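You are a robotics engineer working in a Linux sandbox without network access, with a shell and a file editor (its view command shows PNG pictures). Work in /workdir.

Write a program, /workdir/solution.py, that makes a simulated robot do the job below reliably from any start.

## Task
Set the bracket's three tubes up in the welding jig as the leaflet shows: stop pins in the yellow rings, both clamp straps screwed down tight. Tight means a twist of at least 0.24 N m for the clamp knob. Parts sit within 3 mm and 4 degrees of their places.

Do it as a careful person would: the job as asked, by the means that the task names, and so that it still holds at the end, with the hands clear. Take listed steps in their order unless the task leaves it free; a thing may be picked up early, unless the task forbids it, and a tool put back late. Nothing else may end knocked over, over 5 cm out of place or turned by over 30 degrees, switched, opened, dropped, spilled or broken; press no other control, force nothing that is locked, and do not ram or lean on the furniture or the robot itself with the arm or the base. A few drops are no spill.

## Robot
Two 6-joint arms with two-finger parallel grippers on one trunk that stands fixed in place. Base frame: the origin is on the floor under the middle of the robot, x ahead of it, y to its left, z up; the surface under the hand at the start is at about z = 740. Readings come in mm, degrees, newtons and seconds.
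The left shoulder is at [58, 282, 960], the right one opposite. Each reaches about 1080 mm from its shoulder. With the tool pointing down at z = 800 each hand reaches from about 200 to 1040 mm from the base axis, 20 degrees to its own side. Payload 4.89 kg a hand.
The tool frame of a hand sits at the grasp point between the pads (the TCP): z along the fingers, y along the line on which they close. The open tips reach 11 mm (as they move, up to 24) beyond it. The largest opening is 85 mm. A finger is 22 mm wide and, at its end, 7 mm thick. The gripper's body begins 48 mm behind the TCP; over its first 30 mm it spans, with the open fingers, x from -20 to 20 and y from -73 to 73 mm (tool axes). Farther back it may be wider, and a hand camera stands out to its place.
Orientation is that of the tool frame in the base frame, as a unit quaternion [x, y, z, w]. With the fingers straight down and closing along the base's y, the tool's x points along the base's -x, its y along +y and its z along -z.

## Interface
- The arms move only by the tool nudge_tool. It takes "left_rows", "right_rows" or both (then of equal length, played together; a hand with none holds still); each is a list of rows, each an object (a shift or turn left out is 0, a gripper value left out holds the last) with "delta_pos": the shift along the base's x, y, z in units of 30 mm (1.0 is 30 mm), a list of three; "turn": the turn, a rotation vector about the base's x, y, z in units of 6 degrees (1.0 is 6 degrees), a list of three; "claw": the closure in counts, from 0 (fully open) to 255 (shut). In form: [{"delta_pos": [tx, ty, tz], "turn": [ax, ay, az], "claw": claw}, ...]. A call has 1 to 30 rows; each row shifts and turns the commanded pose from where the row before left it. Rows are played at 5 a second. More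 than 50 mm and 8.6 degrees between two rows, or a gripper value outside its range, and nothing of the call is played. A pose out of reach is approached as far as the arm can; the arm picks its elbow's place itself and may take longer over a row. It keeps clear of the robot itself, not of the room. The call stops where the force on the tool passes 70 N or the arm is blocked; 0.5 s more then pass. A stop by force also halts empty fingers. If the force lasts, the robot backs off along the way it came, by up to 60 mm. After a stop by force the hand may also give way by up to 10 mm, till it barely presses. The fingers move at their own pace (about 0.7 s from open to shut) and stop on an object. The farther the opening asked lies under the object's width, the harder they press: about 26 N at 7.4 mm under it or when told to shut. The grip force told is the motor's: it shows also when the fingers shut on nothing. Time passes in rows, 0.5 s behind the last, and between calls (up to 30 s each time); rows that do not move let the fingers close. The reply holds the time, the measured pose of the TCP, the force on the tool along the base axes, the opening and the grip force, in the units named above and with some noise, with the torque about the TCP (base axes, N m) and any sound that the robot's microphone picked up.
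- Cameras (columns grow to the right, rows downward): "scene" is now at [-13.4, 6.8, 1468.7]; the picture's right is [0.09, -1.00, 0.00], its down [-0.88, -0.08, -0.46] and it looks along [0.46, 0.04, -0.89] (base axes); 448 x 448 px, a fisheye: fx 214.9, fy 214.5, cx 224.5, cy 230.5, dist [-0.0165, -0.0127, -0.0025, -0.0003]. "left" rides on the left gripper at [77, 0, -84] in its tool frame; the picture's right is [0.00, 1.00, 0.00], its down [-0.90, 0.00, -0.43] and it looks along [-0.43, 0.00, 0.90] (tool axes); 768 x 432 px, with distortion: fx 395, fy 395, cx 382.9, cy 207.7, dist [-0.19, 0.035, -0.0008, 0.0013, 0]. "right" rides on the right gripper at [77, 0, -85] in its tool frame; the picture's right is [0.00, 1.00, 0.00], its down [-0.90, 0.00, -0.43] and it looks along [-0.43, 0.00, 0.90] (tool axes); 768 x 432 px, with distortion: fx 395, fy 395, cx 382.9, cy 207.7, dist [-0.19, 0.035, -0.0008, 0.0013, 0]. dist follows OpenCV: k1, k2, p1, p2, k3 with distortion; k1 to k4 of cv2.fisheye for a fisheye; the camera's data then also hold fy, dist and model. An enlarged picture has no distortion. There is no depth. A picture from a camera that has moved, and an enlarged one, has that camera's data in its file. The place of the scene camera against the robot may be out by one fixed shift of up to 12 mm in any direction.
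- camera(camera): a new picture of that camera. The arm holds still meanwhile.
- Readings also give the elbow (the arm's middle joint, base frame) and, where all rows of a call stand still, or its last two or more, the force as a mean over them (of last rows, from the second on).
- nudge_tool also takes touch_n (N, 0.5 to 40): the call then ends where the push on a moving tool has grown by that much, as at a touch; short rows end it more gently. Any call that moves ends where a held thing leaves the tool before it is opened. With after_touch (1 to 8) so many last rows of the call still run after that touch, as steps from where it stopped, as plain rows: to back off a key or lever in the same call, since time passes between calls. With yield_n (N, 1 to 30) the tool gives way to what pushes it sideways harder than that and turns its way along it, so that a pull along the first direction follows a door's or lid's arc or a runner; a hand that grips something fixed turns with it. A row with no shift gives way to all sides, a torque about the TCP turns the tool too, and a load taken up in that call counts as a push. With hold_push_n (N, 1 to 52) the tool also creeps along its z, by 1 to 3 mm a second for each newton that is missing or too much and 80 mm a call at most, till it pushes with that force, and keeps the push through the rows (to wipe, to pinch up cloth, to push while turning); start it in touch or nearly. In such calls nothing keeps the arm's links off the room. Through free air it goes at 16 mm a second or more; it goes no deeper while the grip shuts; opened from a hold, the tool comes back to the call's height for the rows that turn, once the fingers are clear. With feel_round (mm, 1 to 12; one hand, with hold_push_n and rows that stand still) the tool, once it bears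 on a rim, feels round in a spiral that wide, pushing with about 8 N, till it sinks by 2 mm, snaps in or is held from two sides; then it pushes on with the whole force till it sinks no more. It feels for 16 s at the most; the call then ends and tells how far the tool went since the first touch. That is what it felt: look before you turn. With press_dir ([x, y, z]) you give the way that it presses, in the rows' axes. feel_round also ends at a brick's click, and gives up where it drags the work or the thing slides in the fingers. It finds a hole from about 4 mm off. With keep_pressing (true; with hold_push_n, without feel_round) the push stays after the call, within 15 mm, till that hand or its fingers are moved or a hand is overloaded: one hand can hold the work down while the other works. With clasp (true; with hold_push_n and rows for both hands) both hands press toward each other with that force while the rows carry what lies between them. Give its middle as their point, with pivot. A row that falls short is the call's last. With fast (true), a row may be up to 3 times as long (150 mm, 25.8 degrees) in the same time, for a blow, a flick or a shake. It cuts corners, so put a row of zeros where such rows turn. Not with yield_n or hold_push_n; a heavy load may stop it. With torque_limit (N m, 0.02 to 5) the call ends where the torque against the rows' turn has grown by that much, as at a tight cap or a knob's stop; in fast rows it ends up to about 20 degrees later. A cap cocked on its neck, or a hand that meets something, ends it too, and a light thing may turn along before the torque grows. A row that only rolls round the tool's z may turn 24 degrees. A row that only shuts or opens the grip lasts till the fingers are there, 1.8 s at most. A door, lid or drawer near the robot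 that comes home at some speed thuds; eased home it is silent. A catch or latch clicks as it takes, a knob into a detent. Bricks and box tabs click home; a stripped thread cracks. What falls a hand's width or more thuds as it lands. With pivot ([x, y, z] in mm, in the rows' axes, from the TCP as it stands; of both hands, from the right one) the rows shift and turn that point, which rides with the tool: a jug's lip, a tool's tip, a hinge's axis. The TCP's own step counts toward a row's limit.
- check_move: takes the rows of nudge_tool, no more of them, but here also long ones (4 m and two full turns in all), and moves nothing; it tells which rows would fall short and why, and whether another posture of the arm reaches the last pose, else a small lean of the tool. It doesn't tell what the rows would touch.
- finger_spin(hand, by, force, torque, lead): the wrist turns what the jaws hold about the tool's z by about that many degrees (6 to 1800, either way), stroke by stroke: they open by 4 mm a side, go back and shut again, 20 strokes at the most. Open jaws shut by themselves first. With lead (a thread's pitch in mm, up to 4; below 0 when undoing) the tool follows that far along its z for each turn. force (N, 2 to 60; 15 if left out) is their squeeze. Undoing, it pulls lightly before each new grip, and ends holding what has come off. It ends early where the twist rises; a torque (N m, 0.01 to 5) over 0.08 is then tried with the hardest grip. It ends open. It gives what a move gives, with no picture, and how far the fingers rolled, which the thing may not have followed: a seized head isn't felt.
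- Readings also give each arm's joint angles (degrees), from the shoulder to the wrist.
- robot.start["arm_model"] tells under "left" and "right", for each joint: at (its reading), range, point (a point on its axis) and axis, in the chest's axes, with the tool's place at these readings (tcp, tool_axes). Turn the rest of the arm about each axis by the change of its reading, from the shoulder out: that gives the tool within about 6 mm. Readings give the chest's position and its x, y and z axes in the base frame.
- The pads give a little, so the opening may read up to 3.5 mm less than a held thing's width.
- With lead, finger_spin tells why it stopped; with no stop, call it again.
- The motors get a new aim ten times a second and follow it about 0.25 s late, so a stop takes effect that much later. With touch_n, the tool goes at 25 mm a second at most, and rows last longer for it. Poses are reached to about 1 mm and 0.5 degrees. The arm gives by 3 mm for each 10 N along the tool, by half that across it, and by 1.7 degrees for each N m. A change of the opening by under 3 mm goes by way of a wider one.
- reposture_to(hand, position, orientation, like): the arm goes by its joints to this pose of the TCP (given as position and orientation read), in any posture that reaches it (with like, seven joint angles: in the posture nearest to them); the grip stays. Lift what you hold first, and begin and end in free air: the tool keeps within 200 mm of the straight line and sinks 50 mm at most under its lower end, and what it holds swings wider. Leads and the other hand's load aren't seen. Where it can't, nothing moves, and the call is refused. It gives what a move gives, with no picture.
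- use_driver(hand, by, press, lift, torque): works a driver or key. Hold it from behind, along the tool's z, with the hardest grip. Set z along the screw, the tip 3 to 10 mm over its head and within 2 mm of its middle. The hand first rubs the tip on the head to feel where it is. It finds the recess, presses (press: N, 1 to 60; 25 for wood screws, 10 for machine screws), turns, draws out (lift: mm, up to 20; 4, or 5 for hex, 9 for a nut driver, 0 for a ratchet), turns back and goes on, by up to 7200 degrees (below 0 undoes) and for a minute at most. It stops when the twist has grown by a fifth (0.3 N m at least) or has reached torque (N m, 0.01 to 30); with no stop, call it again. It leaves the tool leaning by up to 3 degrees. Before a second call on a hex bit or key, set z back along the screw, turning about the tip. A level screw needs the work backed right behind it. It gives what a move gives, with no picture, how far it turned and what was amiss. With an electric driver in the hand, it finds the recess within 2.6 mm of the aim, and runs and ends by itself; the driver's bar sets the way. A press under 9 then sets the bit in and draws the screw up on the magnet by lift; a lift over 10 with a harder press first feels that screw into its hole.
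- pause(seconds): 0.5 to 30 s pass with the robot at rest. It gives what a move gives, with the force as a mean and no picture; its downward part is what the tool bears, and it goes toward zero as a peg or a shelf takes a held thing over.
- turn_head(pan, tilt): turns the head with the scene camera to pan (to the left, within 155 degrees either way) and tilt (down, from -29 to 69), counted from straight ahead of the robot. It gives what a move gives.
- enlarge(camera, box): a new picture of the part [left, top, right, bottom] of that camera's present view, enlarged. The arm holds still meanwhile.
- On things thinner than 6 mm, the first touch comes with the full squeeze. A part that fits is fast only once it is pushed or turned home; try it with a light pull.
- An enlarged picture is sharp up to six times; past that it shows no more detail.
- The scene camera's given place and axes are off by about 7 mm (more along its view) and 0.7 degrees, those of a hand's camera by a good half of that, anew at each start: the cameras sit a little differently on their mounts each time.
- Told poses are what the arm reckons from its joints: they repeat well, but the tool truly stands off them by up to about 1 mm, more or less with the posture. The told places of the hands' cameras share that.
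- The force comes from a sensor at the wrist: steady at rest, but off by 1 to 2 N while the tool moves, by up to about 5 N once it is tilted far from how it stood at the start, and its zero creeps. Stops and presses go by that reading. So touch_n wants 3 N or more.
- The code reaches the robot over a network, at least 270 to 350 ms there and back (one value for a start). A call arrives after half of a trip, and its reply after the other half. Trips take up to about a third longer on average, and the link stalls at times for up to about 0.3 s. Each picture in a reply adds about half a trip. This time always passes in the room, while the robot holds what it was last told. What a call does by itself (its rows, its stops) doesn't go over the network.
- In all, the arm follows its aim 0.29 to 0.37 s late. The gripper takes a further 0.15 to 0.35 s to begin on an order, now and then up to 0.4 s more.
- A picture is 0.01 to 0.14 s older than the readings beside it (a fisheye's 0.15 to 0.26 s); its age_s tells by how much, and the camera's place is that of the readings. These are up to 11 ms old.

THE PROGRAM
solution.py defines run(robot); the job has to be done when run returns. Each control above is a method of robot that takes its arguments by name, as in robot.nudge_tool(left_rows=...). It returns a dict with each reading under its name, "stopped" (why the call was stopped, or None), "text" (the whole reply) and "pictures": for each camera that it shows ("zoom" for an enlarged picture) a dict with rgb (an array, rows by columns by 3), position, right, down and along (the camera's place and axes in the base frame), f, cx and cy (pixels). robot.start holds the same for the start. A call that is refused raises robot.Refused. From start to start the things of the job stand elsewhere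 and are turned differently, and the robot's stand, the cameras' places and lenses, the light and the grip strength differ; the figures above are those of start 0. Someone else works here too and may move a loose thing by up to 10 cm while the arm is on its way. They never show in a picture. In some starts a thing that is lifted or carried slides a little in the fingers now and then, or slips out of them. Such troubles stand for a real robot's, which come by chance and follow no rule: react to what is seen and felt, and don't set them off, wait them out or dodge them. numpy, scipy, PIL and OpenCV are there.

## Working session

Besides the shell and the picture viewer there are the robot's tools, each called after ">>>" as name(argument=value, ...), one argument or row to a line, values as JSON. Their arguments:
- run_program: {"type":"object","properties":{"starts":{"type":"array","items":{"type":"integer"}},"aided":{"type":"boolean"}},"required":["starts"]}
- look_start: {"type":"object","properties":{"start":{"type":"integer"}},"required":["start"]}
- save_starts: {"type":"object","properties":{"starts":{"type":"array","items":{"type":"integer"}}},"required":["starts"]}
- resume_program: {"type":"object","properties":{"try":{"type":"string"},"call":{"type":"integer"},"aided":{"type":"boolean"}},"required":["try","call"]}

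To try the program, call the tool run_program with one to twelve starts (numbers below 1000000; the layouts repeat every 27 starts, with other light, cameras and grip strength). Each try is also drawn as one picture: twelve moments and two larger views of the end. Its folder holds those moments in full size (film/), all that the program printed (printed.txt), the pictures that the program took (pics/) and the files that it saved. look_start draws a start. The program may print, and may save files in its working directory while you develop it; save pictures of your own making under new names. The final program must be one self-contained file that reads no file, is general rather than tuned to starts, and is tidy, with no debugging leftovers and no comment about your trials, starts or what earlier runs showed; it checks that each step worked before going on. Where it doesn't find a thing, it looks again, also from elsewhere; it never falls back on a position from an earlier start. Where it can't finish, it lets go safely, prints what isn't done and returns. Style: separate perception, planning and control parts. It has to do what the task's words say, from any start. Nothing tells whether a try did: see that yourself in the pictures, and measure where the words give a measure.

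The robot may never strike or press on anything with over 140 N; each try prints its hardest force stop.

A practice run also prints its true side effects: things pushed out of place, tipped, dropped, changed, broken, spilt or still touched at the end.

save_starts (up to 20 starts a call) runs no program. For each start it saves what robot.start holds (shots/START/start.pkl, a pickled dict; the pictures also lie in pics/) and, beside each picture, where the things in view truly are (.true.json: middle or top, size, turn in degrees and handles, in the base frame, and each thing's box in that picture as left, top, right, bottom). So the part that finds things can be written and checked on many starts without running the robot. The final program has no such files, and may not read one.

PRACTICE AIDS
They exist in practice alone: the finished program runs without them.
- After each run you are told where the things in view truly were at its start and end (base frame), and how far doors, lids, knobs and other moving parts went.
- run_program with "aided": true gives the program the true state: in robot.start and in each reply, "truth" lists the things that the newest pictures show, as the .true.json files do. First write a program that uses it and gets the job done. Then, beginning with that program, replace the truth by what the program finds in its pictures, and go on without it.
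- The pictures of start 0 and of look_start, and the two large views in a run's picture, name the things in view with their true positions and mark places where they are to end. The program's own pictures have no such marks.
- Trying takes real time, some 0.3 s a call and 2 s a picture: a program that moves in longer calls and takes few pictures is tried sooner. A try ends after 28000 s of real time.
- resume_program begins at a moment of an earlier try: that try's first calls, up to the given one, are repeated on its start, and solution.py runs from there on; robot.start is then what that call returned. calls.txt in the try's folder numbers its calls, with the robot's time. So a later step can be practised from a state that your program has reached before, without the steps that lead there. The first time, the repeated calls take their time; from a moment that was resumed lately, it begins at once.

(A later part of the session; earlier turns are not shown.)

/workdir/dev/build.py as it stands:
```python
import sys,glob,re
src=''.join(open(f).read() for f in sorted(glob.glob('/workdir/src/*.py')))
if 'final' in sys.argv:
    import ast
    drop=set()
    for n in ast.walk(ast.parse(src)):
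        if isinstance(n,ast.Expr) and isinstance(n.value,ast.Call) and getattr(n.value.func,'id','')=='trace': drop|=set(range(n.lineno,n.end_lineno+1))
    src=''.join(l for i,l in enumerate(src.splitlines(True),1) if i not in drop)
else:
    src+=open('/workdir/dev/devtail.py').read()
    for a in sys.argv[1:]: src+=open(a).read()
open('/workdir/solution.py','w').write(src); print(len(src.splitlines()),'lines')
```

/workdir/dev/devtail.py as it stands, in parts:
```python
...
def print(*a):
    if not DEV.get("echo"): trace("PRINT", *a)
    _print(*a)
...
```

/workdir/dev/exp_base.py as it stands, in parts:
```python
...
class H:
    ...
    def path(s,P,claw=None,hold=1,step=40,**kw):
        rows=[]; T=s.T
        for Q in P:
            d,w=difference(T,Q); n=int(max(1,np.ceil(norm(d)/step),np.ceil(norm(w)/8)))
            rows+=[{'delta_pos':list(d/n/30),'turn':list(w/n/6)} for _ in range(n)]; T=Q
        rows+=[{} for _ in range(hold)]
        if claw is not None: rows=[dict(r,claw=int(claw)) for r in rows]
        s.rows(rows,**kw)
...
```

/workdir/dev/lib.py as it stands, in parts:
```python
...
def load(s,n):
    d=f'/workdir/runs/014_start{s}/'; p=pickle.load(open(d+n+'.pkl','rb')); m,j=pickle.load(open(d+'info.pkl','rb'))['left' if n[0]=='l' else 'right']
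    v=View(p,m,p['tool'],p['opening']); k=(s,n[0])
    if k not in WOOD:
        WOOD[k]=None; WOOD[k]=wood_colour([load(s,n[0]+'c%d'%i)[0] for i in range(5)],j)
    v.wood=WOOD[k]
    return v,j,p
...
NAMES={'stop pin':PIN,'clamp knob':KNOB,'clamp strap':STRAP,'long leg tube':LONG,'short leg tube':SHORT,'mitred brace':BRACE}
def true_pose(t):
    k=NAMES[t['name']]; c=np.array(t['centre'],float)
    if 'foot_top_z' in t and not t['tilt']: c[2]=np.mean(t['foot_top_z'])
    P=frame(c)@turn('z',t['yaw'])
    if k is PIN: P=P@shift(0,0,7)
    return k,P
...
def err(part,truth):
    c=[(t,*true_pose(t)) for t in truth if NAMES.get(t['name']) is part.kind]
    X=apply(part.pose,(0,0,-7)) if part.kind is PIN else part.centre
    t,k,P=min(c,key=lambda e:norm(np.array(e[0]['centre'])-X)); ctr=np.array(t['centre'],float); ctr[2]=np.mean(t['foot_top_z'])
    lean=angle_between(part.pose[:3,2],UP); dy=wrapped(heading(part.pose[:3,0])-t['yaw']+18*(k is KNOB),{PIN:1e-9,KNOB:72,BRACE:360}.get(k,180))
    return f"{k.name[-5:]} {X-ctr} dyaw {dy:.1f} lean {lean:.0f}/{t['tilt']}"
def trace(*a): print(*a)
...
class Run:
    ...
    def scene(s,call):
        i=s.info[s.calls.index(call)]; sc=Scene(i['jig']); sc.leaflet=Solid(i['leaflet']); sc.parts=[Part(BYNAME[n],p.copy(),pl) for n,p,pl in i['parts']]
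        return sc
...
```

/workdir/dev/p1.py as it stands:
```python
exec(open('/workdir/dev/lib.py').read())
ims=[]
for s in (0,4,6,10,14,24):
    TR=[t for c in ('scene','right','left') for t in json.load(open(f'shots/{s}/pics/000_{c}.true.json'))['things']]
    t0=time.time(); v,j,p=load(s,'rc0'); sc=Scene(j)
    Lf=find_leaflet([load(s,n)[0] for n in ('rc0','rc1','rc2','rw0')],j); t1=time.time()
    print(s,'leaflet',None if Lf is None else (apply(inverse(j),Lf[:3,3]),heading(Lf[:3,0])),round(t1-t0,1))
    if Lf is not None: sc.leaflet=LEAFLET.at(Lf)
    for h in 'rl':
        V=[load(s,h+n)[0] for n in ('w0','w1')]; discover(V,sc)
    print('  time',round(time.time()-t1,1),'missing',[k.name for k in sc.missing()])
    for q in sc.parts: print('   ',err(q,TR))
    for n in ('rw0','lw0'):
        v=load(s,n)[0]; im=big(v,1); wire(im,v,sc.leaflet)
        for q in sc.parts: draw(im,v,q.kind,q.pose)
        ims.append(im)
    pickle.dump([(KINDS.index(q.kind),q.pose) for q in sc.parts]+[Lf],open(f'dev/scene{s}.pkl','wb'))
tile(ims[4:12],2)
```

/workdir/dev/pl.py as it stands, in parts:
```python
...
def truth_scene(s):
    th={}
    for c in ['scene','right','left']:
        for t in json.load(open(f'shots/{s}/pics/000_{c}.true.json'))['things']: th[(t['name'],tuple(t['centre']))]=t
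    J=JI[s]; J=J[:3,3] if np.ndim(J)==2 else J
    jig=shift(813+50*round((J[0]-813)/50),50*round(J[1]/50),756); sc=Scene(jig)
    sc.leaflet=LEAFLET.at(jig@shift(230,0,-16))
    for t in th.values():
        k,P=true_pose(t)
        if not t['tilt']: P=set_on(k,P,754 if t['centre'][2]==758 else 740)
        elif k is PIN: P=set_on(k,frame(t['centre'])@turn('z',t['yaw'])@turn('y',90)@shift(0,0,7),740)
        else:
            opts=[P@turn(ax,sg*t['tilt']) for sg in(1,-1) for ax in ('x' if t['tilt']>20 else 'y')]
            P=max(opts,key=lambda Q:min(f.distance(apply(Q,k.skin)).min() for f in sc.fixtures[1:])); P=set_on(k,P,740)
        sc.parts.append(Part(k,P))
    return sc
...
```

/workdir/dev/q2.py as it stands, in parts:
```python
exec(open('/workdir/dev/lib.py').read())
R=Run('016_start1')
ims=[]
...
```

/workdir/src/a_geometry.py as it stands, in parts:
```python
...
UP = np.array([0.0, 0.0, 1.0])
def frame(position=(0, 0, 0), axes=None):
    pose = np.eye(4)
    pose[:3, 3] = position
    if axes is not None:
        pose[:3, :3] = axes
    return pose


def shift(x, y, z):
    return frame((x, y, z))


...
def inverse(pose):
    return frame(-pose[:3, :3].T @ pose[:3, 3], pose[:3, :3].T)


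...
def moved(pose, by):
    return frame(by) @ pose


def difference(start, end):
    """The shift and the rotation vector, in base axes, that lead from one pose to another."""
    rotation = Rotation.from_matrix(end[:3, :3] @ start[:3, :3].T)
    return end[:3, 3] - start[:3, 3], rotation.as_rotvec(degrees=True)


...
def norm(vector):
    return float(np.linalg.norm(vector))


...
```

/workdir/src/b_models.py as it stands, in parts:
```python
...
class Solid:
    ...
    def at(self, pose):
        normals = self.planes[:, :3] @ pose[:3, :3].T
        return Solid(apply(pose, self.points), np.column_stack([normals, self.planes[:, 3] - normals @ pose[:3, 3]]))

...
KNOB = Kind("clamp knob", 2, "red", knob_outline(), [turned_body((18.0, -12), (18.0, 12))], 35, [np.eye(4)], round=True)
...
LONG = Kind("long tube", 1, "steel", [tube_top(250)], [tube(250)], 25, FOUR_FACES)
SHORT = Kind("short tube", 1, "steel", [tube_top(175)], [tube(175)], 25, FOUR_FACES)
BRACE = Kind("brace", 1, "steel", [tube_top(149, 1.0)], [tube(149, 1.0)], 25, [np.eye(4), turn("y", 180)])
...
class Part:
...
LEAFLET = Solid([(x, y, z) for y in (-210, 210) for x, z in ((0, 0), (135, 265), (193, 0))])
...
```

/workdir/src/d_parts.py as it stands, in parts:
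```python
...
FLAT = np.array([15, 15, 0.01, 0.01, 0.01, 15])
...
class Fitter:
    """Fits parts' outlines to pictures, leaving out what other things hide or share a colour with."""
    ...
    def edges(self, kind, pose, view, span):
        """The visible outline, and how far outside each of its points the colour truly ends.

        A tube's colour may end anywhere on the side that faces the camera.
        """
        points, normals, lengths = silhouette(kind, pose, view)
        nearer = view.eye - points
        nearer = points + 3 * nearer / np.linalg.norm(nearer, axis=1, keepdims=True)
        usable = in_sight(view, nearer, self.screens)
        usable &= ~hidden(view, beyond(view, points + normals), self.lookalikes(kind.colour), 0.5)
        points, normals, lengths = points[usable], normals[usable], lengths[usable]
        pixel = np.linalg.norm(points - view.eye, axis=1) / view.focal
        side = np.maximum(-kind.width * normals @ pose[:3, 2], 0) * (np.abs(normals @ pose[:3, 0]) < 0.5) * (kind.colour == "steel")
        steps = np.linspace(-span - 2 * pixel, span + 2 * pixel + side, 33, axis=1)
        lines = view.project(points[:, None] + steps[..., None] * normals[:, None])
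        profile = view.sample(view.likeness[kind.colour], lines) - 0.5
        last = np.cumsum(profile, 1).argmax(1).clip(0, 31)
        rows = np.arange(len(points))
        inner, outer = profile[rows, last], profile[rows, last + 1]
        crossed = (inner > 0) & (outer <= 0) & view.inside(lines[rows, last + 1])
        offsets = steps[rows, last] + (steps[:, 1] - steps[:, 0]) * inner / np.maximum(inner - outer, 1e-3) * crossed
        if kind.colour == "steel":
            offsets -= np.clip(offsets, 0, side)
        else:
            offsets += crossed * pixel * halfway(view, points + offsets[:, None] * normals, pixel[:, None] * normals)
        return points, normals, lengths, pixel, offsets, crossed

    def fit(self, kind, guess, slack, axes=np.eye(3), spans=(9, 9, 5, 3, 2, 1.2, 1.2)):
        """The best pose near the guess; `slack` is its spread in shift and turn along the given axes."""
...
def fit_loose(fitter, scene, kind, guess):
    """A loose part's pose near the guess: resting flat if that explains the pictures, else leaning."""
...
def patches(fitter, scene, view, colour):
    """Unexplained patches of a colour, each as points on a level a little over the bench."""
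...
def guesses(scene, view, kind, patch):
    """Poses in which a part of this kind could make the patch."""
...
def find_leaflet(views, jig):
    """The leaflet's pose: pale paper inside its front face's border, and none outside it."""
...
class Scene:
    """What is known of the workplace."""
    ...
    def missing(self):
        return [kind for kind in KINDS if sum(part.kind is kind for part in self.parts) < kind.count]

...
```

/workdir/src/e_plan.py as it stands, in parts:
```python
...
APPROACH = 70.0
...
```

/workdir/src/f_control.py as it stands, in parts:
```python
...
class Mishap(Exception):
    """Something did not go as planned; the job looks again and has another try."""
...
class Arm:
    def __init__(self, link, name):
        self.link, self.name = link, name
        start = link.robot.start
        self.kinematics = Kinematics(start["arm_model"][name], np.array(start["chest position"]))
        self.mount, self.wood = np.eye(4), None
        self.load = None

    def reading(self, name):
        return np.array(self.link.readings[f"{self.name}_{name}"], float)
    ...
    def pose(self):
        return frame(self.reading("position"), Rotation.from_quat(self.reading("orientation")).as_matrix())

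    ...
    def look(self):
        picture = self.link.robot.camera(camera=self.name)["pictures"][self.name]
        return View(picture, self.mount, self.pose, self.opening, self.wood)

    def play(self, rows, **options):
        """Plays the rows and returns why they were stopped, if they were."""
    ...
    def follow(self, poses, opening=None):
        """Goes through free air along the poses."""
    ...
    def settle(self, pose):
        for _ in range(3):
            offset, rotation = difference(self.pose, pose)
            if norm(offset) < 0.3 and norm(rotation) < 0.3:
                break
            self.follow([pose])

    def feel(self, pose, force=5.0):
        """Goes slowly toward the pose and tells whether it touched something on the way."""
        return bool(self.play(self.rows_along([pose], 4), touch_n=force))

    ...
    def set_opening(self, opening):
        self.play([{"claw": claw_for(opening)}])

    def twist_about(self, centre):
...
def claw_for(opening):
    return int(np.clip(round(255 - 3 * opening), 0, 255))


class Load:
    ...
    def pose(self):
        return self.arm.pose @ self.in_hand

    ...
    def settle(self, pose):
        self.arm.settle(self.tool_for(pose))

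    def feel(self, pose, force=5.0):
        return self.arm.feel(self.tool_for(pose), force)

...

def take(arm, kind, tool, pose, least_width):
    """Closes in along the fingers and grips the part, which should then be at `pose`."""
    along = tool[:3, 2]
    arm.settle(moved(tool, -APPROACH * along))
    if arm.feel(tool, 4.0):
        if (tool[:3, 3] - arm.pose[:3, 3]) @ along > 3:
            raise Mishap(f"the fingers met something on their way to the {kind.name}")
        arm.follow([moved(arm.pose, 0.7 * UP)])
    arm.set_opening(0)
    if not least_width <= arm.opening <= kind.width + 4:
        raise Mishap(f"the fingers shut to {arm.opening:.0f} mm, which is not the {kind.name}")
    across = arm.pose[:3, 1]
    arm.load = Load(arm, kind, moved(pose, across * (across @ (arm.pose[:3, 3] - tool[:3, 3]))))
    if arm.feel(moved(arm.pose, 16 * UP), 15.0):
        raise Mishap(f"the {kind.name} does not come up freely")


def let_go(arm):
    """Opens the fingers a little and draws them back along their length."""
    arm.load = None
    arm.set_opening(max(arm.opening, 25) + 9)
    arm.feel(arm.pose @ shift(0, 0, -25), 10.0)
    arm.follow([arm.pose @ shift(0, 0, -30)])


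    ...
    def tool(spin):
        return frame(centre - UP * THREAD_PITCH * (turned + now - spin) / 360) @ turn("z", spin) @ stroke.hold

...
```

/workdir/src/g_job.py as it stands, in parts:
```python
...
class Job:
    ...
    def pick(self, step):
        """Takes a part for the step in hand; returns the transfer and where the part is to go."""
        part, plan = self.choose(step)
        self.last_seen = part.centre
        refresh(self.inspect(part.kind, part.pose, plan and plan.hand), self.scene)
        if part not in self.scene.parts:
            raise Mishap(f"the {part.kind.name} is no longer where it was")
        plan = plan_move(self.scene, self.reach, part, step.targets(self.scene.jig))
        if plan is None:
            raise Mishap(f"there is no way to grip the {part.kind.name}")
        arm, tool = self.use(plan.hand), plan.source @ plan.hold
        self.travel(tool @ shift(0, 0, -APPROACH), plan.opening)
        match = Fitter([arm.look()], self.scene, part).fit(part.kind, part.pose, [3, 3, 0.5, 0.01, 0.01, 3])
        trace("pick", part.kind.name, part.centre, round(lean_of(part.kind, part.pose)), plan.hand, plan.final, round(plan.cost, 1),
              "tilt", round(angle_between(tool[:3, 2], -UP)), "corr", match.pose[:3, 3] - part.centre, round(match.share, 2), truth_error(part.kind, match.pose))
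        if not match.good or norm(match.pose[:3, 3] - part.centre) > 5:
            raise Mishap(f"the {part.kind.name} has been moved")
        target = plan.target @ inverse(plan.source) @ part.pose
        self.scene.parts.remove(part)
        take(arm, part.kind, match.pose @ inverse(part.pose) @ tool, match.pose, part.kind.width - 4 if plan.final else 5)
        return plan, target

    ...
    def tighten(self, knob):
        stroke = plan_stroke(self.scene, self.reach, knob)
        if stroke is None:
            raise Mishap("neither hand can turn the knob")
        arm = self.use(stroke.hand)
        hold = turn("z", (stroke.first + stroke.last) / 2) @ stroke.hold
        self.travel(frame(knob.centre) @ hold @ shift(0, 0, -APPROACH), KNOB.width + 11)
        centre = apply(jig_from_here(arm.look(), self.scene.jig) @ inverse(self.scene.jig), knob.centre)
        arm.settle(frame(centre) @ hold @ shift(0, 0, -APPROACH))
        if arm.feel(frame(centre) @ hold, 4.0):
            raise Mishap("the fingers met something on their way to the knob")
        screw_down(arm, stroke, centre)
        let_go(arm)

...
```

View /workdir/dev/t1.png

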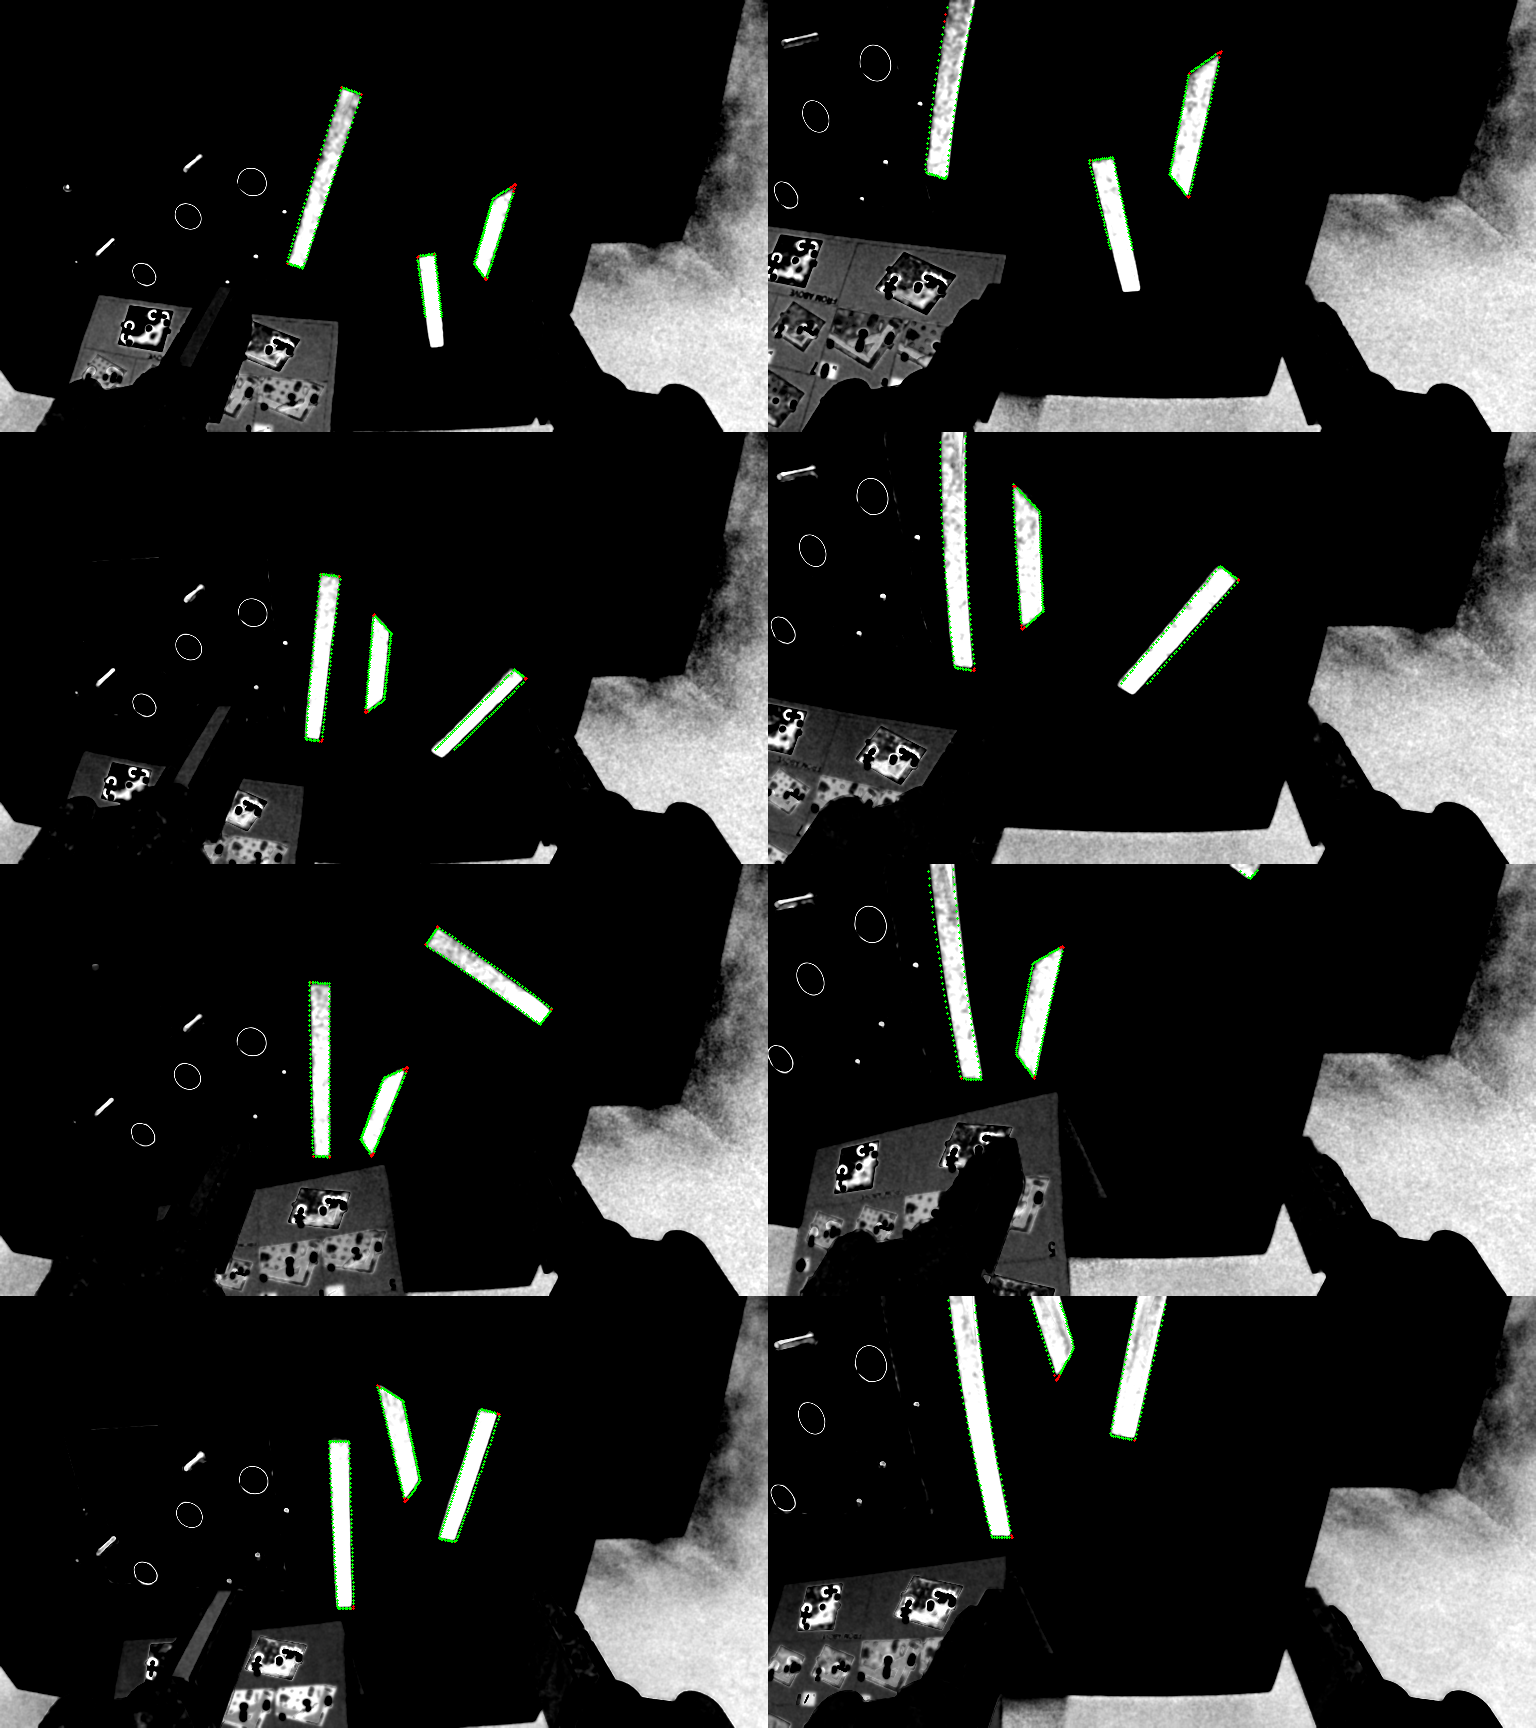

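```bash
cd /workdir && cat > dev/q3.py <<'E'
exec(open('/workdir/dev/lib.py').read())
for s in (0,10,14,24):
    TR=[t for c in ('scene','right','left') for t in json.load(open(f'shots/{s}/pics/000_{c}.true.json'))['things']]
    v,j,p=load(s,'lw0'); sc=Scene(j)
    Lf=find_leaflet([load(s,n)[0] for n in ('rc0','rc1','rc2','rw0')],j); sc.leaflet=LEAFLET.at(Lf)
    for h in 'rl':
      views=[load(s,h+n)[0] for n in ('w0','w1')]
      for view in views:
        for patch in patches(Fitter(views, sc), sc, view, 'steel'):
            fitter = Fitter(views, sc)
            tries = [fitter.fit(kind, guess, FLAT, spans=(12, 8, 4, 2)) for kind in sc.missing() if kind.colour == 'steel' for guess in guesses(sc, view, kind, patch)]
            tries = sorted(tries, key=lambda match: -match.score)[:3]
            best = max((fit_loose(fitter, sc, match.kind, match.pose) for match in tries), key=lambda match: match.score, default=None)
            if best is None: continue
            print(s,h,patch.mean(0),len(patch)*6.25,best.kind.name,best.seen,best.found,best.whole,err(Part(best.kind,best.pose),TR))
            if best.whole: sc.parts.append(Part(best.kind, best.pose))
E
python dev/q3.py
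```

```text
0 r [846.9 157.8 762.2] 4381.25 long tube [ 16.6 236.3   9.9 248.6] [  0.  217.8   0.  216.7] False  tube [18.6 -9.4  0.2] dyaw -0.1 lean 0/0
0 r [1010.8  319.5  762.2] 3587.5 short tube [ 18.9 111.6   5.6 149.6] [ 12.1 108.    2.2 141.5] False  tube [-0.1 -1.2  0.2] dyaw -1.5 lean 0/0
0 l [824.7 166.2 762.2] 5206.25 long tube [ 46.5 396.3  24.  390.2] [ 42.  381.5  15.1 307.1] True  tube [0.4 0.9 0.2] dyaw 0.5 lean 0/0
0 l [888.9 391.  762.2] 2468.75 brace [ 68.4 185.5  58.3 273.4] [ 55.1 169.6  12.4 246.9] False brace [ 3.5 -1.1  0.2] dyaw 0.3 lean 0/0
0 l [1008.8  318.7  762.2] 3900.0 short tube [ 47.7 282.1  47.6 282.5] [ 28.4 274.3  40.9 273. ] True  tube [1.1 0.9 0.2] dyaw -0.1 lean 0/0
0 l [889.6 390.8 762.2] 2500.0 brace [ 68.4 185.5  58.3 273.4] [ 55.1 169.6  12.4 246.9] False brace [ 3.5 -1.1  0.2] dyaw 0.3 lean 0/0
10 r [835.2 161.3 762.5] 5556.25 long tube [ 17.7 242.2  16.1 241.8] [  7.2 241.5  14.2 236. ] True  tube [-1.3 -2.3  0.5] dyaw -0.3 lean 0/0
10 r [834.6 238.1 762.5] 2493.75 brace [ 33.2  79.1   0.  142. ] [ 24.4  73.4   0.  127.9] False brace [-5.5 -0.4  0.5] dyaw 1.3 lean 0/0
10 l [837.  234.6 762.5] 2581.25 brace [ 60.7 182.7  66.6 269.7] [ 47.2 154.3  54.4 238.3] True brace [-1.5 -0.3  0.5] dyaw 0.3 lean 0/0
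10 l [919.3 374.6 762.5] 4018.75 short tube [ 44.2 328.2  43.3 327.8] [ 40.4 305.7  33.1 320.5] True  tube [-2.1 -2.2  0.5] dyaw -0.5 lean 0/0
14 r [864.7 267.1 761.4] 5512.5 long tube [ 18.2 239.6  16.6 239.1] [  9.6 239.1  15.5 233.4] True  tube [ 1.9 -0.4 -0.6] dyaw 0.3 lean 0/0
14 r [917.3 344.  761.4] 2437.5 brace [  8.8  99.5  25.3 113.9] [  0.   94.4  18.5 106.6] False brace [-3.8 -0.  -0.6] dyaw 0.1 lean 0/0
14 l [734.4 475.7 761.4] 3743.75 short tube [ 35.9 164.4  24.  181.7] [ 33.2 162.4  18.1 172.8] True  tube [ 1.1 -0.5 -0.6] dyaw 0.0 lean 0/0
14 l [917.4 341.9 761.4] 2456.25 brace [ 65.7 178.   61.6 262.9] [ 53.7 171.1  52.2 220. ] True brace [ 0.7  0.3 -0.6] dyaw 0.5 lean 0/0
24 r [886.1 182.9 762.5] 5581.25 long tube [ 18.2 236.5  16.3 235.8] [ 10.2 236.5  14.  230.3] True  tube [-0.7 -6.5  0.5] dyaw -0.6 lean 0/0
24 l [766.5 261.6 762.5] 2550.0 brace [ 65.5 135.8  33.8 211.6] [ 53.5 119.5  29.2 197.4] True brace [-2.1 -0.1  0.5] dyaw 0.4 lean 0/0
24 l [812.5 342.6 762.5] 3956.25 short tube [ 47.1 290.   23.2 285.8] [ 43.1 239.6  17.6 285. ] True  tube [-2.1 -0.6  0.5] dyaw 0.6 lean 0/0
```

```bash
cd /workdir && ls runs/014_start0/*.pkl | xargs -n1 basename | tr '\n' ' '; cat > dev/q4.py <<'E'
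exec(open('/workdir/dev/lib.py').read())
from collections import defaultdict
acc=defaultdict(list)
def add(v,sc,TR,tag):
    for t in TR:
        if NAMES.get(t['name']) in (LONG,SHORT,BRACE):
            k,P=true_pose(t); P[2,3]=round(P[2,3])+0.5*(P[2,3]<760)*(P[2,3]%1==0)
            F=Fitter([v],sc); F.others=[]; F.screens=sc.fixtures+[sc.leaflet]
            pts,n,l,px,off,cr=F.edges(k,P,v,5)
            if not len(pts): continue
            end=np.abs(n@P[:3,0])>0.5; near=(n@P[:3,2])<0
            for e in (0,1):
                for nr in (0,1):
                    m=cr&(end==e)&(near==nr)
                    if m.sum()>5: acc[(k is BRACE and e,e,nr,'wide' if np.median(px[m])>0.85 else 'close')].append((np.median(off[m]),np.median(px[m])))
for s in (0,4,6,10,14,24):
    TR={t['name']:t for c in ('scene','right','left') for t in json.load(open(f'shots/{s}/pics/000_{c}.true.json'))['things']}.values()
    for f in glob.glob(f'runs/014_start{s}/[lr]*.pkl'):
        v,j,p=load(s,os.path.basename(f)[:-4]); sc=Scene(j); sc.leaflet=LEAFLET.at(j@shift(260,0,-16)); add(v,sc,TR,s)
R=Run('016_start1')
for c in (111,113,115,148,150,152,154): v=R.view(c); add(v,R.scene(c),v.info['truth'],'r')
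np.set_printoptions(precision=2)
for k in sorted(acc): a=np.array(acc[k]); print('mitre,end,near',k,len(a),'off',np.percentile(a[:,0],[10,50,90]),'px',np.median(a[:,1]).round(2))
E
python dev/q4.py
```

```text
info.pkl lc0.pkl lc1.pkl lc2.pkl lc3.pkl lc4.pkl lh0.pkl lh1.pkl lh2.pkl lw0.pkl lw1.pkl rc0.pkl rc1.pkl rc2.pkl rc3.pkl rc4.pkl rh0.pkl rh1.pkl rh2.pkl rh3.pkl rh4.pkl rh5.pkl rh6.pkl rw0.pkl rw1.pkl s0.pkl mitre,end,near (False, 0, 0, 'close') 57 off [-1.36 -0.43 -0.02] px 0.54
mitre,end,near (False, 0, 0, 'wide') 143 off [-2.48 -1.34 -0.32] px 1.17
mitre,end,near (0, 0, 1, 'close') 45 off [-0.27  0.    0.  ] px 0.62
mitre,end,near (False, 0, 1, 'wide') 145 off [-0.69  0.    0.  ] px 1.12
mitre,end,near (False, 1, 0, 'close') 26 off [-0.67 -0.13  0.41] px 0.62
mitre,end,near (False, 1, 0, 'wide') 93 off [-2.08 -0.84  0.33] px 1.2
mitre,end,near (False, 1, 1, 'close') 9 off [-1.78 -1.32 -0.18] px 0.57
mitre,end,near (False, 1, 1, 'wide') 34 off [-3.22 -1.26  0.05] px 1.2
mitre,end,near (1, 1, 0, 'close') 14 off [-0.36  0.05  1.1 ] px 0.55
mitre,end,near (1, 1, 0, 'wide') 30 off [-1.37 -0.4   0.57] px 1.13
mitre,end,near (1, 1, 1, 'close') 19 off [-1.26 -0.24  0.76] px 0.59
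mitre,end,near (1, 1, 1, 'wide') 19 off [-2.46 -0.66  0.76] px 1.22
```

```bash
cd /workdir && python - <<'E'
def sub(p,*pairs):
    p='/workdir/src/'+p; s=open(p).read()
    for a,b in zip(pairs[::2],pairs[1::2]):
        assert s.count(a)==1,(p,s.count(a),a)
        s=s.replace(a,b)
    open(p,'w').write(s)
open('/workdir/dev/ed.py','w').write('''def sub(p,*pairs):
    p='/workdir/src/'+p; s=open(p).read()
    for a,b in zip(pairs[::2],pairs[1::2]):
        assert s.count(a)==1,(p,s.count(a),a)
        s=s.replace(a,b)
    open(p,'w').write(s)
''')
sub('d_parts.py','''            offsets -= np.clip(offsets, 0, side)
''','''            offsets += crossed * 0.8 * pixel
            offsets -= np.clip(offsets, 0, side)
''')
sub('f_control.py','''        for _ in range(3):
            offset, rotation = difference(self.pose, pose)
            if norm(offset) < 0.3 and norm(rotation) < 0.3:
                break
            self.follow([pose])
''','''        for tolerance in (0.5, 0.9):
            offset, rotation = difference(self.pose, pose)
            if norm(offset) > tolerance or norm(rotation) > tolerance:
                self.follow([pose])
''','''def take(arm, kind, tool, pose, least_width):
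    """Closes in along the fingers and grips the part, which should then be at `pose`."""
    along = tool[:3, 2]
    arm.settle(moved(tool, -APPROACH * along))
    if arm.feel(tool, 4.0):
        if (tool[:3, 3] - arm.pose[:3, 3]) @ along > 3:
            raise Mishap(f"the fingers met something on their way to the {kind.name}")
        arm.follow([moved(arm.pose, 0.7 * UP)])
    arm.set_opening(0)
''','''def close_in(arm, kind, tool):
    """Brings the open fingers along their length to either side of a part."""
    arm.settle(tool @ shift(0, 0, -APPROACH))
    if arm.feel(tool, 4.0):
        if (tool[:3, 3] - arm.pose[:3, 3]) @ tool[:3, 2] > 3:
            raise Mishap(f"the fingers met something on their way to the {kind.name}")
        arm.follow([moved(arm.pose, 0.7 * UP)])


def take(arm, kind, tool, pose, least_width):
    """Grips a part that is at `pose` when the tool is at `tool`, and eases it up."""
    arm.set_opening(0)
''','''    arm.load = None
    arm.set_opening(max(arm.opening, 25) + 9)
''','''    arm.load = None
    if arm.gripping:
        arm.set_opening(max(arm.opening, 25) + 9)
''','''        self.load = None

    def reading''','''        self.load, self.gripping = None, False

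    def reading''','''        self.play([{"claw": claw_for(opening)}])
''','''        self.gripping = opening == 0
        self.play([{"claw": claw_for(opening)}])
''')
sub('g_job.py','''        target = plan.target @ inverse(plan.source) @ part.pose
        self.scene.parts.remove(part)
        take(arm, part.kind, match.pose @ inverse(part.pose) @ tool, match.pose, part.kind.width - 4 if plan.final else 5)
''','''        target, tool = plan.target @ inverse(plan.source) @ part.pose, match.pose @ inverse(part.pose) @ tool
        close_in(arm, part.kind, tool)
        close = Fitter([arm.look()], self.scene, part).fit(part.kind, match.pose, [2, 2, 0.5, 0.01, 0.01, 2])
        trace("close", close.good, round(close.share, 2), close.seen, close.pose[:3, 3] - match.pose[:3, 3])
        if close.share < 0.45:
            raise Mishap(f"the {part.kind.name} has been moved")
        self.scene.parts.remove(part)
        take(arm, part.kind, tool, match.pose, part.kind.width - 4 if plan.final else 5)
''','''        arm.settle(frame(centre) @ hold @ shift(0, 0, -APPROACH))
        if arm.feel(frame(centre) @ hold, 4.0):
            raise Mishap("the fingers met something on their way to the knob")
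''','''        close_in(arm, KNOB, frame(centre) @ hold)
''')
E
python dev/p1.py 2>&1 | grep -v -e 'p pin' -e knob -e strap -e leaflet | head -60; python dev/build.py
```

```text
  time 3.9 missing []
     tube [ 1.9 -1.   0.5] dyaw 0.2 lean 0/0
     tube [1.  1.  0.5] dyaw 0.4 lean 0/0
    brace [ 1.2 -0.4  0.5] dyaw -0.1 lean 0/0
  time 2.3 missing []
    brace [ 0.6 -0.8  0.1] dyaw -0.0 lean 0/0
     tube [-0.4  0.3  0.1] dyaw 0.2 lean 0/0
     tube [-0.3  0.4  0.1] dyaw -0.1 lean 0/0
  time 2.6 missing []
     tube [-0.2 -0.7  0.3] dyaw -0.3 lean 0/0
     tube [ 1.  -0.   0.3] dyaw 0.2 lean 0/0
    brace [-0.4  0.8  0.3] dyaw 0.5 lean 0/0
  time 3.3 missing []
     tube [-2.7 -1.6  1. ] dyaw -0.3 lean 0/0
    brace [-1.9 -0.8  1. ] dyaw 0.2 lean 0/0
     tube [-2.2 -1.9  1. ] dyaw -0.5 lean 0/0
  time 2.8 missing []
     tube [ 0.3 -1.2  1. ] dyaw 0.2 lean 0/0
    brace [ 0.4 -2.   1. ] dyaw 0.7 lean 0/0
     tube [ 1.1 -0.4  1. ] dyaw -0.3 lean 0/0
  time 2.8 missing []
     tube [-1.3 -4.8  0.1] dyaw -0.6 lean 0/0
    brace [-1.9 -0.6  0.1] dyaw 0.2 lean 0/0
     tube [-1.3 -0.9  0.1] dyaw 0.6 lean 0/0
1789 lines
```

>>> run_program(
  starts=[1,2],
  aided=true,
)

```text
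start 1: the program ran to its end; ended at 1194 s after 447 calls; force stops 0; side effects: none; picture: runs/017_start1/film.png
truly, at the start (base frame, mm): long leg tube middle [721.0, 145.0, 752.0], turned -5.0 degrees; short leg tube middle [939.0, 241.0, 752.0], turned 115.0 degrees; mitred brace middle [770.0, 368.0, 752.0], turned -166.0 degrees; stop pin middle [850.0, -249.0, 764.0], turned 18.0 degrees; stop pin middle [952.0, -203.0, 764.0], turned -112.0 degrees; stop pin middle [1020.0, -452.0, 764.0], turned -172.0 degrees; clamp strap middle [757.0, -278.0, 758.0], turned -9.0 degrees; clamp strap middle [764.0, -338.0, 758.0], turned 0.0 degrees; clamp knob middle [669.0, -89.0, 752.0], turned -129.0 degrees; clamp knob middle [645.0, -341.0, 752.0], turned 98.0 degrees
truly, at the end (base frame, mm): long leg tube middle [888.0, -63.0, 768.0], turned 90.0 degrees; short leg tube middle [787.0, 50.0, 768.0], turned 179.0 degrees; mitred brace middle [832.0, -8.0, 768.0], turned -46.0 degrees; stop pin middle [913.0, -125.0, 766.0], turned 29.0 degrees; stop pin middle [763.0, 75.0, 766.0], turned -81.0 degrees; stop pin middle [813.0, -26.0, 766.0], turned -113.0 degrees; clamp strap middle [728.0, 11.0, 785.0], turned 90.0 degrees; clamp strap middle [852.0, -156.0, 785.0], turned 0.0 degrees; clamp knob middle [728.0, 12.0, 801.0], turned -132.0 degrees; clamp knob middle [850.0, -157.0, 801.0], turned 96.0 degrees
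Trouble: the short tube has been moved.
Trouble: the short tube is no longer where it was.
Trouble: the left arm did not get where it should (it fell short).
The bracket is set up and both knobs are tight.

start 2: the program ran to its end; ended at 1286 s after 477 calls; force stops 0; side effects: none; picture: runs/017_start2/film.png
truly, at the start (base frame, mm): long leg tube middle [745.0, 228.0, 752.0], turned 171.0 degrees; short leg tube middle [836.0, 324.0, 752.0], turned 24.0 degrees; mitred brace middle [743.0, 468.0, 752.0], turned 30.0 degrees; stop pin middle [1004.0, -224.0, 764.0], turned 132.0 degrees; stop pin middle [637.0, -282.0, 764.0], turned 36.0 degrees; stop pin middle [810.0, -375.0, 764.0], turned 40.0 degrees; clamp strap middle [758.0, -235.0, 758.0], turned 0.0 degrees; clamp strap middle [760.0, -294.0, 758.0], turned -10.0 degrees; clamp knob middle [654.0, -362.0, 752.0], turned 3.0 degrees; clamp knob middle [638.0, -88.0, 752.0], turned 100.0 degrees
truly, at the end (base frame, mm): long leg tube middle [888.0, -14.0, 768.0], turned 90.0 degrees; short leg tube middle [787.0, 100.0, 768.0], turned -1.0 degrees; mitred brace middle [831.0, 43.0, 768.0], turned -45.0 degrees; stop pin middle [813.0, 25.0, 766.0], turned 175.0 degrees; stop pin middle [763.0, 125.0, 766.0], turned 80.0 degrees; stop pin middle [913.0, -76.0, 766.0], turned 60.0 degrees; clamp strap middle [729.0, 62.0, 785.0], turned 90.0 degrees; clamp strap middle [851.0, -107.0, 785.0], turned 2.0 degrees; clamp knob middle [728.0, 62.0, 801.0], turned -5.0 degrees; clamp knob middle [850.0, -107.0, 801.0], turned 67.0 degrees
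Trouble: the right arm did not get where it should (it fell short).
Trouble: the right arm did not get where it should (it fell short).
The bracket is set up and both knobs are tight.
```

```bash
cd /workdir; cat runs/017_start1/trace.txt | cut -c1-220 | grep -v -e 'turned.*careful 0' ; grep turned runs/017_start1/trace.txt | head -14
```

```text
[25] jig [813.1 -50.9 755.5] [-0.6 -0.   0.1] leaflet [1008.8 -162.5]
[31] search [724.3 329.3 755.5] [('p pin', [848.0, -253.0, 771.0], 0), ('p pin', [950.0, -208.0, 771.0], 0), ('p pin', [1019.0, -459.0, 771.0], 0), (' knob', [643.0, -345.0, 751.0], 0), (' knob', [669.0, -90.0, 751.0], 0
[31] == stop pin for the long tube 81.1
[38] pick stop pin [ 849.5 -249.7  771. ] 0 right True 0.4 tilt 10 corr [-0.4  0.3 -0.2] 0.99 TRUE-this [0.9 0.3 0.7] yaw 0 tilt 0
[40] close True 0.99 [36.1 23.8 35.3 18.7] [0.6 0.1 0.2]
[44] in hand True 0.97 [ 0.1 -0.   0.2] [-0.1  0.1 -0. ] jig [-0.1  0.5 -0.1] TRUE-this [ 0.4 -0.4  0.6] yaw 0 tilt 1
[50] placed [ 0.1  0.5 -0.2] [ 0.6 -1.6  3. ]
[57] sits stop pin True 0.96 [ 0.4  0.5 -1.8] [ 0.1  0.1 -0.1] TRUE-this [0.1 1.2 0.5] yaw 0 tilt 0
[57] == stop pin for the short tube 148.5
[64] pick stop pin [ 951.7 -203.7  771. ] 0 right True 0.5 tilt 10 corr [-0.1  0.2 -0.2] 0.91 TRUE-this [0.3 0.5 0.7] yaw 0 tilt 0
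[67] close True 0.96 [35.3 23.8 35.4 18.7] [0.4 0.1 0.1]
[71] in hand True 0.96 [-0.1 -0.3 -0.1] [-0.   0.1 -0. ] jig [-0.5 -0.1  0.1] TRUE-this [0.2 0.2 0.6] yaw 0 tilt 1
[75] placed [ 0.2  0.1 -0. ] [ 0.9 -1.2  0.4]
[82] sits stop pin True 0.95 [ 0.3 -0.  -1.9] [-0.1 -0.1  0.1] TRUE-this [-0.5 -0.2  0.5] yaw 0 tilt 0
[82] == long tube 205.0
[88] pick long tube [720.8 145.1 752. ] 0 right True 2.4 tilt 0 corr [-0.3 -0.1  0. ] 1.0 TRUE-this [0.6 0.  0.5] yaw -0 tilt 0
[91] close True 0.98 [  0.  110.7   0.  110.7] [-0.  -0.1 -0.6]
[95] in hand True 0.95 [ 0.2 -0.   0.3] [0.1 0.  0.3] jig [-0.1  0.3  0.7] TRUE-this [0.1 0.4 0.1] yaw 0 tilt 0
[106] placed [-0.8  0.  -0.6] [-1.  -0.6 -2.7]
[113] sits long tube True 1.0 [ 0.3  0.  -0.5] [-0.  -0.3 -0.1] TRUE-this [-0.1  0.7  0.5] yaw 0 tilt 0
[113] == short tube 271.3
[120] pick short tube [939.4 240.5 752. ] 0 left True 2.4 tilt 0 corr [-0.  -0.1 -0. ] 1.0 TRUE-this [-0.4  0.6  0.6] yaw 0 tilt 0
[123] close False 0.0 [  0.  105.8   0.  105.4] [0. 0. 0.]
[123] PRINT Trouble: the short tube has been moved.
[129] PRINT Trouble: the short tube is no longer where it was.
[135] pick short tube [863.4 223.1 752. ] 0 left True 2.1 tilt 0 corr [ 0.2 -0.4 -0.1] 1.0 TRUE-this [-0.6  1.2  0.6] yaw 0 tilt 0
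[139] close True 0.96 [  0.  105.3   0.  105.1] [-0.  -0.  -0.6]
[143] in hand True 0.93 [ 0.  -0.4  0. ] [ 0.1  0.3 -0.1] jig [0.1 0.1 0.3] TRUE-this [-1.2  0.4 -0. ] yaw 0 tilt 0
[153] placed [-0.3  0.2 -0.3] [-0.4 -1.3  1.3]
[160] sits short tube True 0.96 [-1.6  0.5 -0.7] [-1.2 -0.5 -0.4] TRUE-this [-1.4  0.9  0.5] yaw 0 tilt 0
[160] == brace 378.3
[166] pick brace [771.  367.6 752. ] 0 left True 2.5 tilt 0 corr [0.3 0.4 0.2] 0.93 TRUE-this [-1.2 -0.   0.4] yaw -0 tilt 0
[169] close True 0.95 [ 33.8  76.7   5.3 103.6] [-0.1  0.1 -0.5]
[173] in hand True 0.78 [ 0.8 -0.4 -0.3] [0.2 0.3 0.5] jig [-0.   0.1  0.4] TRUE-this [ 0.4 -0.   0.8] yaw -0 tilt 0
[185] placed [-0.2 -0.8 -0.7] [ 0.5 -0.1  0.2]
[192] sits brace True 0.98 [-0.5 -0.5 -0.9] [ 0.3 -0.1 -0.8] TRUE-this [ 0.1 -0.7  0.5] yaw -1 tilt 0
[192] == stop pin for the brace 443.3
[200] pick stop pin [1019.9 -452.5  771. ] 0 right True 4.2 tilt 20 corr [-0.2  0.2 -0.1] 0.98 TRUE-this [0.2 0.2 0.7] yaw 0 tilt 0
[203] close True 0.98 [39.8 19.5 39.8 18.4] [0.2 0.1 0. ]
[207] in hand True 0.99 [ 0.  -0.4 -0.2] [-0. -0. -0.] jig [-0.4  0.1  0. ] TRUE-this [0.3 0.  0.4] yaw 0 tilt 1
[213] placed [ 0.1 -0.2 -0.2] [ 1.4 -1.   1.7]
[220] sits stop pin True 0.93 [-0.  -0.2 -1.6] [-0.  -0.   0.1] TRUE-this [-0.2 -0.1  0.5] yaw 0 tilt 0
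[220] == strap on the long tube 513.9
[226] pick clamp strap [ 763.3 -338.4  757.5] 0 right True 1.1 tilt 0 corr [ 0.7  0.1 -0.3] 1.0 TRUE-this [0.  0.3 0.8] yaw 0 tilt 0
[229] close True 1.0 [25.  82.2 24.9 82.3] [-0.1  0.2 -0. ]
[233] in hand True 1.0 [-0.3 -0.2  0.1] [-0.  -0.1  0. ] jig [-0.1  0.4  0.2] TRUE-this [-0.3  0.4  0.6] yaw 0 tilt 0
[238] STOP stopped in row 3 (right hand): it sank and bears again, or is held from two sides; the commanded pose is now the measured one
[238] placed [ 1.1  0.  -0.6] [ 0.5 -1.7  2. ]
[245] sits clamp strap True 0.99 [ 1.2  0.1 -0.2] [-0.5 -0.1 -0. ] TRUE-this [1.7 1.1 0.5] yaw 0 tilt 0
[245] == strap on the short tube 572.4
[251] pick clamp strap [ 756.7 -278.4  757.5] 0 right True 1.3 tilt 0 corr [ 0.2  0.1 -0.1] 1.0 TRUE-this [0.1 0.3 0.7] yaw 0 tilt 0
[253] close True 1.0 [25.  81.2 24.9 81.4] [-0.1  0.2 -0.1]
[257] in hand True 1.0 [ 0.6 -1.2 -0.1] [-0.2  0.  -0.1] jig [-0.4 -0.2 -0.2] TRUE-this [-0.3  0.4  1.4] yaw 0 tilt 0
[261] placed [ 0.5 -0.5 -0.4] [ 1.2 -1.1  0.6]
[268] sits clamp strap True 0.98 [-0.  -0.6  0.3] [ 0.1 -0.3 -0.1] TRUE-this [-0.3 -0.8  0.5] yaw 0 tilt 0
[268] == knob on the long tube's strap 622.4
[274] pick clamp knob [ 644.9 -341.4  751.5] 0 right True 0.1 tilt 0 corr [ 0.9 -0.1 -0.1] 0.99 TRUE-this [-0.7  0.5  0.6] yaw 0 tilt 0
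[277] close True 0.95 [36.8 29.  28.5 26.3] [-0.1 -0.1 -0. ]
[281] in hand True 0.85 [-0.2 -0.4 -0.2] [ 0.   0.  -0.1] jig [-0.2  0.3  0.2] TRUE-this [-0.3  0.1  0.5] yaw 0 tilt 1
[284] placed [ 0.6 -0.5  0.1] [ 1.6 -0.1  0.6]
[291] sits clamp knob True 0.99 [ 0.2 -0.6  0.4] [ 0.2  0.  33.2] TRUE-this [-0.3  0.1  0.5] yaw 0 tilt 0
[335] turned 2183 torque -0.14 careful 12 F [ 0.8 -0.4  0. ] w 34.4
[336] turned 2187 torque 0.16 careful 11 F [-1.1 -4.9  4.7] w 34.4
[337] turned 2192 torque 0.24 careful 10 F [-4. -3.  6.] w 34.4
[338] turned 2197 torque 0.29 careful 9 F [-6.2 -4.1 10.8] w 34.4
[339] turned 2202 torque 0.44 careful 8 F [-8. -6. 15.] w 34.4
[346] sits clamp knob True 0.99 [ 0.  -0.5 -0.3] [ 0.  -0.6  6.2] TRUE-this [-0.3  0.1  0.5] yaw 0 tilt 0
[346] == knob on the short tube's strap 871.9
[354] pick clamp knob [669.5 -89.6 751.5] 0 right True 0.2 tilt 0 corr [ 0.1 -0.4 -0. ] 0.97 TRUE-this [-0.6  0.9  0.6] yaw 0 tilt 0
[358] close True 0.97 [29.1 37.1 27.4 25.6] [0.1 0.2 0.1]
[362] in hand True 0.99 [-0.3 -0.7 -0.1] [ 0.1 -0.   0.8] jig [-0.4 -0.2  0.3] TRUE-this [-0.5 -0.3  0.5] yaw 0 tilt 0
[365] placed [ 0.   0.4 -0.4] [0.  0.3 1.1]
[372] sits clamp knob True 0.89 [0.  0.3 0.9] [ 0.   0.4 15. ] TRUE-this [-0.3  0.2  0.5] yaw 0 tilt 0
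[402] PRINT Trouble: the left arm did not get where it should (it fell short).
[424] turned 961 torque -0.19 careful 12 F [-0.5  0.6  1.3] w 35.6
[425] turned 965 torque 0.18 careful 11 F [2.5 3.6 1.2] w 35.6
[426] turned 970 torque 0.26 careful 10 F [4.5 8.3 3.7] w 35.6
[427] turned 975 torque 0.25 careful 9 F [ 5.8 10.1  6. ] w 36.0
[428] turned 980 torque 0.21 careful 8 F [ 2.6 10.7  8. ] w 36.0
[429] turned 985 torque 0.18 careful 7 F [-0.8 14.5  9.5] w 35.6
[434] turned 990 torque 0.12 careful 6 F [ 7.3 10.  -3.1] w 35.1
[435] turned 995 torque -0.05 careful 5 F [  5.9  10.2 -11.2] w 34.9
[436] turned 1000 torque 0.33 careful 4 F [  4.7  10.2 -14.6] w 34.4
[437] turned 1005 torque 0.36 careful 3 F [  5.8  10.3 -19.7] w 34.0
[438] turned 1010 torque 0.42 careful 2 F [  4.1  12.8 -21.8] w 34.4
[445] sits clamp knob True 0.92 [-0.1  0.1  0.3] [ 0.  -0.7 47.8] TRUE-this [-0.3  0.2  0.5] yaw 0 tilt 0
[447] PRINT The bracket is set up and both knobs are tight.
[299] turned 224 torque 0.05 careful 0 F [-1.3 -4.6  2. ] w 36.0
[300] turned 330 torque 0.06 careful 0 F [-1.3 -4.4  1. ] w 36.0
[305] turned 553 torque 0.04 careful 0 F [-4.  -6.7  0.4] w 36.0
[306] turned 660 torque 0.04 careful 0 F [-2.7 -5.7  1. ] w 36.0
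[311] turned 883 torque 0.02 careful 0 F [-6.1 -8.4  1.2] w 35.6
[312] turned 990 torque 0.03 careful 0 F [-4.9 -7.8  0.8] w 35.6
[317] turned 1214 torque 0.04 careful 0 F [-2.  -9.3  0.7] w 34.4
[318] turned 1320 torque 0.03 careful 0 F [-1.9 -7.1  0.8] w 34.4
[323] turned 1543 torque 0.03 careful 0 F [-3.  -9.3  2.5] w 34.4
[324] turned 1650 torque 0.05 careful 0 F [-2.9 -9.2  1.7] w 34.4
[329] turned 1873 torque 0.04 careful 0 F [-1.9 -8.7  0.8] w 34.4
[330] turned 1980 torque 0.04 careful 0 F [ 2.7 -9.6  0.3] w 34.4
[335] turned 2183 torque -0.14 careful 12 F [ 0.8 -0.4  0. ] w 34.4
[336] turned 2187 torque 0.16 careful 11 F [-1.1 -4.9  4.7] w 34.4
```

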